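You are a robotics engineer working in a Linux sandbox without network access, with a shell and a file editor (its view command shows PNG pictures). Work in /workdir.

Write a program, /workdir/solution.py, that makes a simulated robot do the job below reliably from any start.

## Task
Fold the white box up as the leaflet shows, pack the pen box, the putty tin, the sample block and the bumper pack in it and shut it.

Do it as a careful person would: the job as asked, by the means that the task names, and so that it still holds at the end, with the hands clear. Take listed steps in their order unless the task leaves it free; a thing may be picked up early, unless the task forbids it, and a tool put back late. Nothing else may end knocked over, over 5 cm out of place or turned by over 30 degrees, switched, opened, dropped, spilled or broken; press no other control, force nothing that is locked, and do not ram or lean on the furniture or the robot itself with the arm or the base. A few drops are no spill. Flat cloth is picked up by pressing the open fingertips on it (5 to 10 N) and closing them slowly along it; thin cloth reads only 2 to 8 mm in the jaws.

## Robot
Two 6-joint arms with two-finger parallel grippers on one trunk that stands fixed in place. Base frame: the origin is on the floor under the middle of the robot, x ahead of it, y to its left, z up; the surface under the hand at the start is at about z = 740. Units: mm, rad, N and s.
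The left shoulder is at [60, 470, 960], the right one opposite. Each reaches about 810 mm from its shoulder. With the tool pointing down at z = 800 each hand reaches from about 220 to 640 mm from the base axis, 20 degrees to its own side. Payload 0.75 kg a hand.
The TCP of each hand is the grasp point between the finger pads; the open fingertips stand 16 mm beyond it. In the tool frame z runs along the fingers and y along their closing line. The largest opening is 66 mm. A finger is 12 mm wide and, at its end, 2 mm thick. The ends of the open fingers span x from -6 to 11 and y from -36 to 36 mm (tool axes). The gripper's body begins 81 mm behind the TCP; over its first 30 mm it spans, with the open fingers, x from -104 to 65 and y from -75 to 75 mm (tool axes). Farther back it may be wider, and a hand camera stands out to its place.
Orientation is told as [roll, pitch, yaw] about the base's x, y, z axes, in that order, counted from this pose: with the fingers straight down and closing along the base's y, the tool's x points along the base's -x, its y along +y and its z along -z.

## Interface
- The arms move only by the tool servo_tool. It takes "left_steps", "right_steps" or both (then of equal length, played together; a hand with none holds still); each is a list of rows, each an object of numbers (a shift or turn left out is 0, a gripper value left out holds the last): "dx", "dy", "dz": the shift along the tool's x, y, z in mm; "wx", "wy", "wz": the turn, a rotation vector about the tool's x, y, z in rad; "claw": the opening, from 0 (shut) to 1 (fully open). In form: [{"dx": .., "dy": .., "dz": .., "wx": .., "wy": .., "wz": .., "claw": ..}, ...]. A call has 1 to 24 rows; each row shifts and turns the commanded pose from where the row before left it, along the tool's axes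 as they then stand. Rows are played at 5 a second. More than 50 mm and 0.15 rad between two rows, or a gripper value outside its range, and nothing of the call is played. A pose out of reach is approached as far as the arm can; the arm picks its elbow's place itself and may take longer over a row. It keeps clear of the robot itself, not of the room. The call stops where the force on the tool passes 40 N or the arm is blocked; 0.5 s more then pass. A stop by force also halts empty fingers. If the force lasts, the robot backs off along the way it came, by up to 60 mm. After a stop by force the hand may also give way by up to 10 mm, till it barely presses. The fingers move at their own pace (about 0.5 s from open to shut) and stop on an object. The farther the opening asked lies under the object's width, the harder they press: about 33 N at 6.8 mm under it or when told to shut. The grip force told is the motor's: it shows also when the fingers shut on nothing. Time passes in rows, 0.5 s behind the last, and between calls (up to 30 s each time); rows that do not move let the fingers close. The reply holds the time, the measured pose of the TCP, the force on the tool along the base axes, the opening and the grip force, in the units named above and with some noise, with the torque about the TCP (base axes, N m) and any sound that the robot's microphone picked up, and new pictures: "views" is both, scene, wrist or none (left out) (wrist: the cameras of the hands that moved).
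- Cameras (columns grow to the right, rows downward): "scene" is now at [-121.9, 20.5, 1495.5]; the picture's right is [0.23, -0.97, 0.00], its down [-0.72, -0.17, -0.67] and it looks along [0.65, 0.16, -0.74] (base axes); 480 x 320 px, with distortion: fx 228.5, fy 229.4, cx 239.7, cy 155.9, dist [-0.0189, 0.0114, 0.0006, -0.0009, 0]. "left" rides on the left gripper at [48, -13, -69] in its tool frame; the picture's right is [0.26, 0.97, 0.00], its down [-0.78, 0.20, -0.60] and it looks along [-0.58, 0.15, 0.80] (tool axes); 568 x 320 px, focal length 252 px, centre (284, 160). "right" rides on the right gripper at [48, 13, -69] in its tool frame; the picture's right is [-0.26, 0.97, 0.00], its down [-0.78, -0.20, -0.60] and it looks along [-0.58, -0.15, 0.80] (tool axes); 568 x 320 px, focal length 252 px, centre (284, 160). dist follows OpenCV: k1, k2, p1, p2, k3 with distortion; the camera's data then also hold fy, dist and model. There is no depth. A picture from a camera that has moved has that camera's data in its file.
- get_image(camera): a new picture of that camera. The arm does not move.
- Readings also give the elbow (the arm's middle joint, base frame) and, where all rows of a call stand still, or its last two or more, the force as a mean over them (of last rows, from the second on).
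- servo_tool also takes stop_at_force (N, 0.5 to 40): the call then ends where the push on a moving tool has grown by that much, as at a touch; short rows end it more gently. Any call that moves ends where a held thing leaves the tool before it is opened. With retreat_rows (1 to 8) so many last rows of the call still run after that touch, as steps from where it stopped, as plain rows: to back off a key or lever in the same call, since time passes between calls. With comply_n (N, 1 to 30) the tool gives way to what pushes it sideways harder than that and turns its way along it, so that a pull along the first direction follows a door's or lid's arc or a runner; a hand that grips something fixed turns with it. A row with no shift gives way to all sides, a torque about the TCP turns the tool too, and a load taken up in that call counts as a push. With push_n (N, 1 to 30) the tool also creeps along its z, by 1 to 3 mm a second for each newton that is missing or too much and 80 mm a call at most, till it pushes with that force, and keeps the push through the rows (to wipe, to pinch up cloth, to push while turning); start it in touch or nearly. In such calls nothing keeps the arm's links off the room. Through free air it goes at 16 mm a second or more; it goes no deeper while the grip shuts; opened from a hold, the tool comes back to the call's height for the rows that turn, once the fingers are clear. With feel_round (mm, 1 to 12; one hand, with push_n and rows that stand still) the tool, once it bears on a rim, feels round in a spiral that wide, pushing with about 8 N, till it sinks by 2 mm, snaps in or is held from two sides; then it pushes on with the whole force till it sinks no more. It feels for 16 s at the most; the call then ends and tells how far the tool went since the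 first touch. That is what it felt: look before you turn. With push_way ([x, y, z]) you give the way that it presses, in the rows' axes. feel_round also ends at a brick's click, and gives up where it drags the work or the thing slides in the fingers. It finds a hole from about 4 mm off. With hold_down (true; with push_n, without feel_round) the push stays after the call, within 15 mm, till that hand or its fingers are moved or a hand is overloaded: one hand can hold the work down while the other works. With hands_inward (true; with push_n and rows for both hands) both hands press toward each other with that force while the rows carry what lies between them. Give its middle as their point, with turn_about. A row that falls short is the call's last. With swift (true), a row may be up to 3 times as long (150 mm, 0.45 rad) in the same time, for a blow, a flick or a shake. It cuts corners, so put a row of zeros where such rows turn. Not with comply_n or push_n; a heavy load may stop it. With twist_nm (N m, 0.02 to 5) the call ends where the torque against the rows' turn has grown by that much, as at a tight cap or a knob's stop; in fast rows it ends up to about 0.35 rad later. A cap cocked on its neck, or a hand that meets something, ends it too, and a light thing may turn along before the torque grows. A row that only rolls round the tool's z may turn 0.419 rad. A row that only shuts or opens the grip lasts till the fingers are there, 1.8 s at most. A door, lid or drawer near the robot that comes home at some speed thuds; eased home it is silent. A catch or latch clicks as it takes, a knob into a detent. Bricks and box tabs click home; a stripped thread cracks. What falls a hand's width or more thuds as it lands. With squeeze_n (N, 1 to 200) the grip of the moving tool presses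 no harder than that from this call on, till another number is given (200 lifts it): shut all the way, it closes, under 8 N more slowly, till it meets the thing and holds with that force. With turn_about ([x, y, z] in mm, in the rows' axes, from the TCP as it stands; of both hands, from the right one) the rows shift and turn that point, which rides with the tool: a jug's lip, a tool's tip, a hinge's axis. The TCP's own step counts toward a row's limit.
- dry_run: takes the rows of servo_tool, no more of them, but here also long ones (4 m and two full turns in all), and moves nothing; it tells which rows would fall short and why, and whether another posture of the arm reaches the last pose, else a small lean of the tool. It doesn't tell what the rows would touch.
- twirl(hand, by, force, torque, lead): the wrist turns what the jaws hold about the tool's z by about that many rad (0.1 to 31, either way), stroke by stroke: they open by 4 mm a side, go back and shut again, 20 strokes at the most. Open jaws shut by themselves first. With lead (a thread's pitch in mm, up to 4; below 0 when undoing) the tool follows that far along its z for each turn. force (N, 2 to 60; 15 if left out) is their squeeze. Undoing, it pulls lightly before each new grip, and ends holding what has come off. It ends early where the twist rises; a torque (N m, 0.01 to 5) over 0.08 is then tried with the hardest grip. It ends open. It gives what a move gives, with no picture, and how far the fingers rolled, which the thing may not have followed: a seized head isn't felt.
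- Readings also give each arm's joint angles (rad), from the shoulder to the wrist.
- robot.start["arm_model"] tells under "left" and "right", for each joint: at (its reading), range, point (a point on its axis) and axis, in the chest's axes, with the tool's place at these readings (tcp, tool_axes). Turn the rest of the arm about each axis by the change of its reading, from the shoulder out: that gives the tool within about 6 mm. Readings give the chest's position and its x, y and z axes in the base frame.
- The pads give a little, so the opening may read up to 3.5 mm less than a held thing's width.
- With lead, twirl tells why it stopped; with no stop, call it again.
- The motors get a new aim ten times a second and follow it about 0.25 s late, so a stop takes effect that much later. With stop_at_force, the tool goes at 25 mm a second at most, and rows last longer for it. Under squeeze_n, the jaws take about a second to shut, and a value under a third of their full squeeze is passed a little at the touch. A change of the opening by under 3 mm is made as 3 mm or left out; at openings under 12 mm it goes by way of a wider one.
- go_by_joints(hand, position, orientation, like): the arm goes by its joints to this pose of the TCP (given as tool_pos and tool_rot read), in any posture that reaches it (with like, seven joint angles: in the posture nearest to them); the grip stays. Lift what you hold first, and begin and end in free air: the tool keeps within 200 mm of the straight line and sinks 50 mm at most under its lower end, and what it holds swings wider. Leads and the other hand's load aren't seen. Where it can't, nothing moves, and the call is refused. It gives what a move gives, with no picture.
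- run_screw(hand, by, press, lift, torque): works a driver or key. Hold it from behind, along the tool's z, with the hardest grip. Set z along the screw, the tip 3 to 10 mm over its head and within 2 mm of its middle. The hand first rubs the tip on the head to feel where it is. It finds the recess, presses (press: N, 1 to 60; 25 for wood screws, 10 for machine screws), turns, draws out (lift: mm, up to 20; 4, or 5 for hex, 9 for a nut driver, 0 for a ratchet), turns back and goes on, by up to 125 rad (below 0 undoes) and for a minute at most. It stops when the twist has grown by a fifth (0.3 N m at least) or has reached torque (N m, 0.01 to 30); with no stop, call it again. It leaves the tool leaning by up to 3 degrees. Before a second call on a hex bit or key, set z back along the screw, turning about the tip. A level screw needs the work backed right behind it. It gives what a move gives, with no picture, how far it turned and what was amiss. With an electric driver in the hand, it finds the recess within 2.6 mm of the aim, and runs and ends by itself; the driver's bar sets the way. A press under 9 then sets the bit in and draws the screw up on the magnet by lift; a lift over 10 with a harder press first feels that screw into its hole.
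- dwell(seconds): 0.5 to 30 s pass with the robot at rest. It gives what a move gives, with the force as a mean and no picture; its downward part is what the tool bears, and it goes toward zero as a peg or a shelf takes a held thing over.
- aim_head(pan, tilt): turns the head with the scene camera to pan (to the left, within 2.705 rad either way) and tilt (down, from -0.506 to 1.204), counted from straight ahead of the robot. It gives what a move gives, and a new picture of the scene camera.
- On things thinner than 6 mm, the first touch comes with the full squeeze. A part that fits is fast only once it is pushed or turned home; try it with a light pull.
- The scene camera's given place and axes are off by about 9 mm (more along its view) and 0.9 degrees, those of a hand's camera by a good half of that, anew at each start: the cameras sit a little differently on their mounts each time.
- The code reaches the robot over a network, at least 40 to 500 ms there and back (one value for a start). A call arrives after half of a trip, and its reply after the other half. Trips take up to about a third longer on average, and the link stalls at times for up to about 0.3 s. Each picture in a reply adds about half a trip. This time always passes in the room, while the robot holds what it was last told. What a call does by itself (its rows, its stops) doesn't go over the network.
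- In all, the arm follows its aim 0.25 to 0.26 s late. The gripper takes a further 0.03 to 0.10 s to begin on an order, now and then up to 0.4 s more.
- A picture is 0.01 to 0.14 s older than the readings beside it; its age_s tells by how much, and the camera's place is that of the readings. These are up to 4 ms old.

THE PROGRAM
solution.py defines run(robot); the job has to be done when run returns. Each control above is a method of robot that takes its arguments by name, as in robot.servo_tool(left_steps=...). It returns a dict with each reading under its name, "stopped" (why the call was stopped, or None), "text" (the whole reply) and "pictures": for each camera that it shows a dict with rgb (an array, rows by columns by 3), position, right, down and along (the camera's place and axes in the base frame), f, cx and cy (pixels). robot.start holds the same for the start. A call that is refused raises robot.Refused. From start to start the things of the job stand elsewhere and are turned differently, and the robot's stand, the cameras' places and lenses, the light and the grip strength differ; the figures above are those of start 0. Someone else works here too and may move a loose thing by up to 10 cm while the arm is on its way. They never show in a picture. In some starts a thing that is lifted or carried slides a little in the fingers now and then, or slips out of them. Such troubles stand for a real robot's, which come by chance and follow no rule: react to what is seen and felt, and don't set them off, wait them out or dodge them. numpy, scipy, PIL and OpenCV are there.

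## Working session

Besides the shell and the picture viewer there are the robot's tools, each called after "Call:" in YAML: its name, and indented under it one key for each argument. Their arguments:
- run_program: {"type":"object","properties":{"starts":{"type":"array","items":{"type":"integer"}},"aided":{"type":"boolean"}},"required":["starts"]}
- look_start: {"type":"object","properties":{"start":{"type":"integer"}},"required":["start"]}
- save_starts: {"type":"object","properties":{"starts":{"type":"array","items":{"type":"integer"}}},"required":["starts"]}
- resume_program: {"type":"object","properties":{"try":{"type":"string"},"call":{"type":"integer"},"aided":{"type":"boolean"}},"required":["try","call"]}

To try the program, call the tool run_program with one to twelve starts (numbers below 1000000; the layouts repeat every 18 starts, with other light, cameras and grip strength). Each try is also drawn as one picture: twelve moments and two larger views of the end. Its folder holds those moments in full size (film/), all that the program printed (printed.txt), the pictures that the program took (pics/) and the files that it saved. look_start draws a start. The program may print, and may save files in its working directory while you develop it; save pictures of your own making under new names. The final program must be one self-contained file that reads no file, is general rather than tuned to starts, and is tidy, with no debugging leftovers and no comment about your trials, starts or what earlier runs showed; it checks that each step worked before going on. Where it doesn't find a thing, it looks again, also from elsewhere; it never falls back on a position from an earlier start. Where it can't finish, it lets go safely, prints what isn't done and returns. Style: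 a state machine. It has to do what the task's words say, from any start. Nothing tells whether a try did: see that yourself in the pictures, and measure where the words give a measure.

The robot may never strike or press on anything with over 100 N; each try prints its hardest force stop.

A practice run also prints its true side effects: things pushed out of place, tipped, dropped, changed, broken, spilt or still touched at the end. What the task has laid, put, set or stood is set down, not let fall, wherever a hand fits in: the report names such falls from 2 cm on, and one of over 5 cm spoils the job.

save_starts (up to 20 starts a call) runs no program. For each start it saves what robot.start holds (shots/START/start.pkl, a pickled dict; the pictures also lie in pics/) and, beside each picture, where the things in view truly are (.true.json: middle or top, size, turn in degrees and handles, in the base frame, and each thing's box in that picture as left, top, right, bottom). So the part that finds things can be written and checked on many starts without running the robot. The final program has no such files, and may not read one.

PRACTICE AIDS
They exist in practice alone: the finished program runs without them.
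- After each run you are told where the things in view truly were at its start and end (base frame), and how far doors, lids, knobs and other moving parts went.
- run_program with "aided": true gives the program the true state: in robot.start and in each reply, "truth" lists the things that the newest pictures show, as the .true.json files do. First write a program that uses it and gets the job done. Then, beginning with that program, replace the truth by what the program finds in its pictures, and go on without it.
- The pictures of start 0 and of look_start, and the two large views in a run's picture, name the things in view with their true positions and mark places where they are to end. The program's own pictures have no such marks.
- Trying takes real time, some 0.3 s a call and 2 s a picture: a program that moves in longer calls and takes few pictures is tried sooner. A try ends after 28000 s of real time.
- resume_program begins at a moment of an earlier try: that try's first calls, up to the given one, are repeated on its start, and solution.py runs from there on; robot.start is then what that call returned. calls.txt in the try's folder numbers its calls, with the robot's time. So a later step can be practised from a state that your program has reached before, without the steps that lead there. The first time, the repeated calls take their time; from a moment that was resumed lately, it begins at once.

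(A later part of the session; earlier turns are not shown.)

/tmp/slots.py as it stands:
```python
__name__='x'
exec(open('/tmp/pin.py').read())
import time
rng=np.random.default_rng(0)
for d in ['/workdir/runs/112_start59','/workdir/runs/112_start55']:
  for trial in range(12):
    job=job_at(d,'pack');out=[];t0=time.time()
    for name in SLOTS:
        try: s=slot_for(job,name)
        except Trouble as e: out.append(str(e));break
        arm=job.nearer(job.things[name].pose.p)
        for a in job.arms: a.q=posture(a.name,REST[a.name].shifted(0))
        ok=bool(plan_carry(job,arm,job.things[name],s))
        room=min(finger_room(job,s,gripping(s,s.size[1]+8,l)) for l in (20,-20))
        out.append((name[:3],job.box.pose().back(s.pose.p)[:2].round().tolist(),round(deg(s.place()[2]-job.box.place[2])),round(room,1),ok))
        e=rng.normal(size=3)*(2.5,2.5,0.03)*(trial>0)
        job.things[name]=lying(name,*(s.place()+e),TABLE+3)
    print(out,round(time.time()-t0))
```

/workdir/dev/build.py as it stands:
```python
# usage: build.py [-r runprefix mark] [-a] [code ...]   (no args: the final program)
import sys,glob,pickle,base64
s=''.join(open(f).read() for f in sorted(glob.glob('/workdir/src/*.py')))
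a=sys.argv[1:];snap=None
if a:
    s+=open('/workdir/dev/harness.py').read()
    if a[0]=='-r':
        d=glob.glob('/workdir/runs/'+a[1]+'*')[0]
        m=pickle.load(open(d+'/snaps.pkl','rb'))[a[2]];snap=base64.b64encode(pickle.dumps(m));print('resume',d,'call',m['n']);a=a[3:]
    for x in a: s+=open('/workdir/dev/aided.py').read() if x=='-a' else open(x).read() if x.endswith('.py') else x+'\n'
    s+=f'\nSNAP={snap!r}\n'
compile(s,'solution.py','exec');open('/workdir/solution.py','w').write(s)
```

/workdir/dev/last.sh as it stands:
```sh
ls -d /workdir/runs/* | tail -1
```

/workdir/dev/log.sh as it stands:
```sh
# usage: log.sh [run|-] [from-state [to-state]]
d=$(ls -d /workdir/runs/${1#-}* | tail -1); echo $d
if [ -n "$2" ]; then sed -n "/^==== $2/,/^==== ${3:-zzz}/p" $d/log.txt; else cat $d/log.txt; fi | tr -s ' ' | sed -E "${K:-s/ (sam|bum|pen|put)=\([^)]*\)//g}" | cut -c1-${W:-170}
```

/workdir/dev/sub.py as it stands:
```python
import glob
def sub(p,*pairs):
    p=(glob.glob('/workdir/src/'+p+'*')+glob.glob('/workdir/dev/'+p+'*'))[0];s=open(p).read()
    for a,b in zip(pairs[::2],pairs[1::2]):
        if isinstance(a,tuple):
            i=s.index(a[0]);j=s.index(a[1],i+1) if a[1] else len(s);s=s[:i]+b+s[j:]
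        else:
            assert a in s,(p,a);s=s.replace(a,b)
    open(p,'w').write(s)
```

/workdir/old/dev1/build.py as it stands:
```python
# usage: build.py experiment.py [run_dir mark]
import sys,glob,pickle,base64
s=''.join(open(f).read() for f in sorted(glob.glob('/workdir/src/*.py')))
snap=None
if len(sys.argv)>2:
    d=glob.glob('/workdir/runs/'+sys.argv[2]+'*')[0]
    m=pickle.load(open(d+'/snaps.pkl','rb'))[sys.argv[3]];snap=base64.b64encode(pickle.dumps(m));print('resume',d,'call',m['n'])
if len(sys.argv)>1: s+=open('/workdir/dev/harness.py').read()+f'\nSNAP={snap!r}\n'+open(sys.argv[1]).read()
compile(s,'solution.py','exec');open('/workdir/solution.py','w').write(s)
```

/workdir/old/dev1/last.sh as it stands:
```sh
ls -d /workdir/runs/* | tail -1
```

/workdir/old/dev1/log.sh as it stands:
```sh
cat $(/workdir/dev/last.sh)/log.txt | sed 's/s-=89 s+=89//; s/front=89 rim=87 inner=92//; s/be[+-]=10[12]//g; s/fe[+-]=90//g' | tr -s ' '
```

```bash
cd /workdir/dev; python3 - <<'E'
from sub import sub
sub('75_','"sample block": (-38, -38, 0), "bumper pack": (45, -38, 0)','"sample block": (-34, -38, 0), "bumper pack": (43, -38, 0)')
E
cd ..; python3 dev/build.py "DEV.tries=4"; sed -i 's/range(12)/range(5)/' /tmp/slots.py; OMP_NUM_THREADS=1 python3 /tmp/slots.py | sed 's/np.float64//g; s/\.0//g; s/True/T/g' | cut -c30-; python3 dev/build.py -r 115_start1012 roll_front "DEV.tries=3" "DEV.stop='fold_back_ears'"
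```

```text
), ('put', [9, 19], 90, 10.3, T), ('sam', [-34, -38], 0, 5.5, T), ('bum', [43, -38], 0, 6.4, T)] 0
), ('put', [9, 19], 90, 8.2, T), ('sam', [-34, -38], 0, 5.4, T), ('bum', [43, -38], 0, 6.6, T)] 0
), ('put', [9, 19], 90, 9.6, T), ('sam', [-34, -38], 0, 5.3, T), ('bum', [43, -38], 0, 6.9, T)] 0
), ('put', [9, 19], 90, 9.5, T), ('sam', [-34, -38], 0, 5.5, T), ('bum', [43, -42], 0, 4, T)] 0
), ('put', [9, 19], 90, 12.7, T), ('sam', [-34, -38], 0, 5.5, T), ('bum', [43, -38], 0, 7.6, T)] 0
), ('put', [9, -11], 90, 10.3, T), ('sam', [-22, 50], 0, 2.6, T), ('bum', [-53, -6], 90, 1.1, T)] 1
), ('put', [13, -11], 90, 7.8, T), ('sam', [-22, 50], 0, 2.6, T), ('bum', [47, 42], 90, 1, T)] 1
), ('put', [9, -11], 90, 11.1, T), ('sam', [-22, 50], 0, 2.6, T), ('bum', [43, 46], 90, 0, T)] 2
), ('put', [9, -7], 90, 10.8, T), ('sam', [-34, 42], 0, 0.4, T), ('bum', [43, 38], 0, 2, T)] 2
), ('put', [9, -11], 90, 10, T), ('sam', [-22, 50], 0, 2.6, T), ('bum', [-53, -6], 90, 1.1, T)] 1
resume /workdir/runs/115_start1012 call 213
```

Call:
resume_program:
  try: "115_start1012"
  call: 213
  aided: true

```text
start 1012: the program ran to its end; ended at 622 s after 103 calls; force stops 0; side effects: none; picture: runs/116_start1012/film.png
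truly, at the start (base frame, mm): white box middle [449.0, -6.0, 741.0], turned 16.0 degrees; pen box middle [472.0, 529.0, 750.0], turned -97.0 degrees; white box inside top [448.0, -4.0, 743.0], turned 16.0 degrees; putty tin middle [318.0, 403.0, 750.0], turned 50.0 degrees; sample block middle [463.0, -379.0, 749.0], turned 149.0 degrees; bumper pack middle [350.0, -279.0, 750.0], turned 130.0 degrees; white box lid middle [382.0, 221.0, 741.0], turned to 0.0 degrees (shut 90.0, open 0.0); white box left lid wing middle [279.0, 195.0, 741.0], turned to 0.0 degrees (shut 90.0, open 0.0); white box left side middle [337.0, -39.0, 741.0], turned to 0.0 degrees (shut 90.0, open 0.0); white box lid flap middle [350.0, 328.0, 741.0], turned to 0.0 degrees (shut 90.0, open 0.0); white box left front ear middle [372.0, -156.0, 741.0], turned to -0.0 degrees (shut 90.0, open 0.0); white box right lid wing middle [483.0, 255.0, 741.0], turned to 0.0 degrees (shut 90.0, open 0.0); white box back wall middle [414.0, 110.0, 741.0], turned to -0.0 degrees (shut 90.0, open 0.0); white box left back ear middle [303.0, 77.0, 741.0], turned to 0.0 degrees (shut 90.0, open 0.0); white box right back ear middle [526.0, 142.0, 741.0], turned to 0.0 degrees (shut 90.0, open 0.0); white box front wall middle [483.0, -122.0, 741.0], turned to -0.0 degrees (shut 90.0, open 0.0)
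truly, at the end (base frame, mm): white box middle [418.0, -12.0, 741.0], turned 1.0 degrees; pen box middle [472.0, 529.0, 750.0], turned -97.0 degrees; white box inside top [418.0, -10.0, 743.0], turned 1.0 degrees; putty tin middle [383.0, 488.0, 750.0], turned 164.0 degrees; sample block middle [463.0, -379.0, 749.0], turned 149.0 degrees; bumper pack middle [385.0, -450.0, 750.0], turned 180.0 degrees; white box wall top middle [420.0, -105.0, 791.0], turned to 90.4 degrees (shut 90.0, open 0.0); white box inner wall middle [420.0, -101.0, 766.0], turned to 88.8 degrees (shut 90.0, open 0.0); white box front wall middle [420.0, -108.0, 766.0], turned to 89.4 degrees (shut 90.0, open 0.0); white box left front ear middle [357.0, -106.0, 766.0], turned to 89.6 degrees (shut 90.0, open 0.0); white box left back ear middle [324.0, 107.0, 766.0], turned to -0.3 degrees (shut 90.0, open 0.0); white box left side middle [326.0, -13.0, 766.0], turned to 89.2 degrees (shut 90.0, open 0.0); white box right side middle [510.0, -10.0, 766.0], turned to 89.2 degrees (shut 90.0, open 0.0); white box back wall middle [416.0, 110.0, 742.0], turned to 0.2 degrees (shut 90.0, open 0.0); white box right back ear middle [507.0, 111.0, 766.0], turned to 0.1 degrees (shut 90.0, open 0.0); white box lid middle [413.0, 226.0, 742.0], turned to -0.3 degrees (shut 90.0, open 0.0)
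truly, parts that move: white box lid turns from 90 (shut) to 0 (open) degrees: 0 at the start, -0.3 to 0 on the way, -0.3 at the end; white box left lid wing turns from 90 (shut) to 0 (open) degrees: 0 at the start, 0 to 0.2 on the way, 0.2 at the end; white box left side turns from 90 (shut) to 0 (open) degrees: 0 at the start, 0 to 120.3 on the way, 89.2 at the end; white box lid flap turns from 90 (shut) to 0 (open) degrees: 0 at the start, 0 to 0 on the way, -0 at the end; white box left front ear turns from 90 (shut) to 0 (open) degrees: -0 at the start, -0.3 to 129.9 on the way, 89.6 at the end; white box right lid wing turns from 90 (shut) to 0 (open) degrees: 0 at the start, 0 to 1.4 on the way, 1.3 at the end; white box back wall turns from 90 (shut) to 0 (open) degrees: -0 at the start, -0.4 to 13.7 on the way, 0.2 at the end; white box left back ear turns from 90 (shut) to 0 (open) degrees: 0 at the start, -0.3 to 0 on the way, -0.3 at the end
```

```bash
cd /workdir; W=130 bash dev/log.sh - | sed -n '/P0,0,-18/,$p' | grep -E 'rim=|inner=|heard|!!!!|====|P0,0,-(10|6|2) ' | head -30
```

```text
 276 R5 -28,-77,3 e0,4,0 P0,0,-18 F3,5,17 o43 g6 [l F-4,4,6] inner=52 B=(420,-7,y1,t0)
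 277 R4 -29,-84,2 e-1,6,0 P0,0,-18 F4,6,16 o26 g19 rim=96 inner=63
 278 L6 59,-51,67 e-1,-1,-1 F3,-4,-3 o0 g16 [r F4,6,17] rim=95 inner=64
 279 R1 -31,-89,2 e-3,2,0 P0,0,-10 F2,5,4 o25 g18 rim=94 inner=66 B=(418,-12,y1,t0)
 280 R1 -31,-91,3 e-3,2,1 P0,0,-10 F0,3,6 o22 g17 ns=89 fs=89 rim=87 inner=76 B=(417,-12,y1,t0)
 281 R1 -31,-94,2 e-3,1,0 P0,0,-10 F1,3,5 o18 g20 ns=88 fs=88 rim=78 inner=90
 282 R1 -32,-94,3 e-4,0,1 P0,0,-10 F0,2,6 o16 g16 rim=74 inner=97
 283 dwell [r F0,2,5] rim=72 inner=101
 284 R1 -32,-95,2 e-4,-1,0 P0,0,-10 F1,1,6 o14 g12 rim=71 inner=102
 285 dwell front=90 rim=73 inner=108 B=(418,-12,y1,t0)
 286 R1 -31,-98,2 e-3,-3,0 P0,0,-10 F-1,1,6 o8 g19 
 288 R4 -25,-93,8 e3,2,6 F0,2,-2 o33 g0 rim=77 inner=102
 289 R7 -27,-95,62 e0,0,0 F0,0,-3 o33 g0 ns=89 fs=89 rim=78 inner=101
==== lock_front call 290 t 570 ns=89 fs=89 nfe=90 ffe=90 front=90 rim=78 inner=101 B=(418,-12,y1,t0)
 299 R4 1,-94,21 e1,-1,0 F-1,0,4 o9 g13 rim=79 inner=102
 301 R2 2,-94,21 e2,-1,2 P0,0,-16 F4,4,16 o9 g13 heard: click, click rim=80 inner=100
 302 R4 1,-93,21 e1,0,2 P0,0,-16 F-1,1,0 o30 g0 inner=99
 309 R4 -1,-90,50 e-1,-1,-2 P0,0,-24 F2,3,22 o0 g16 rim=87 inner=93
 310 R1 -1,-91,50 e-1,-2,-2 P0,0,-30 F3,3,26 o0 g15 rim=90 inner=89
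==== fold_back_ears call 316 t 622 ns=89 fs=89 nfe=90 ffe=90 front=89 rim=90 inner=89 B=(418,-12,y1,t0)
```

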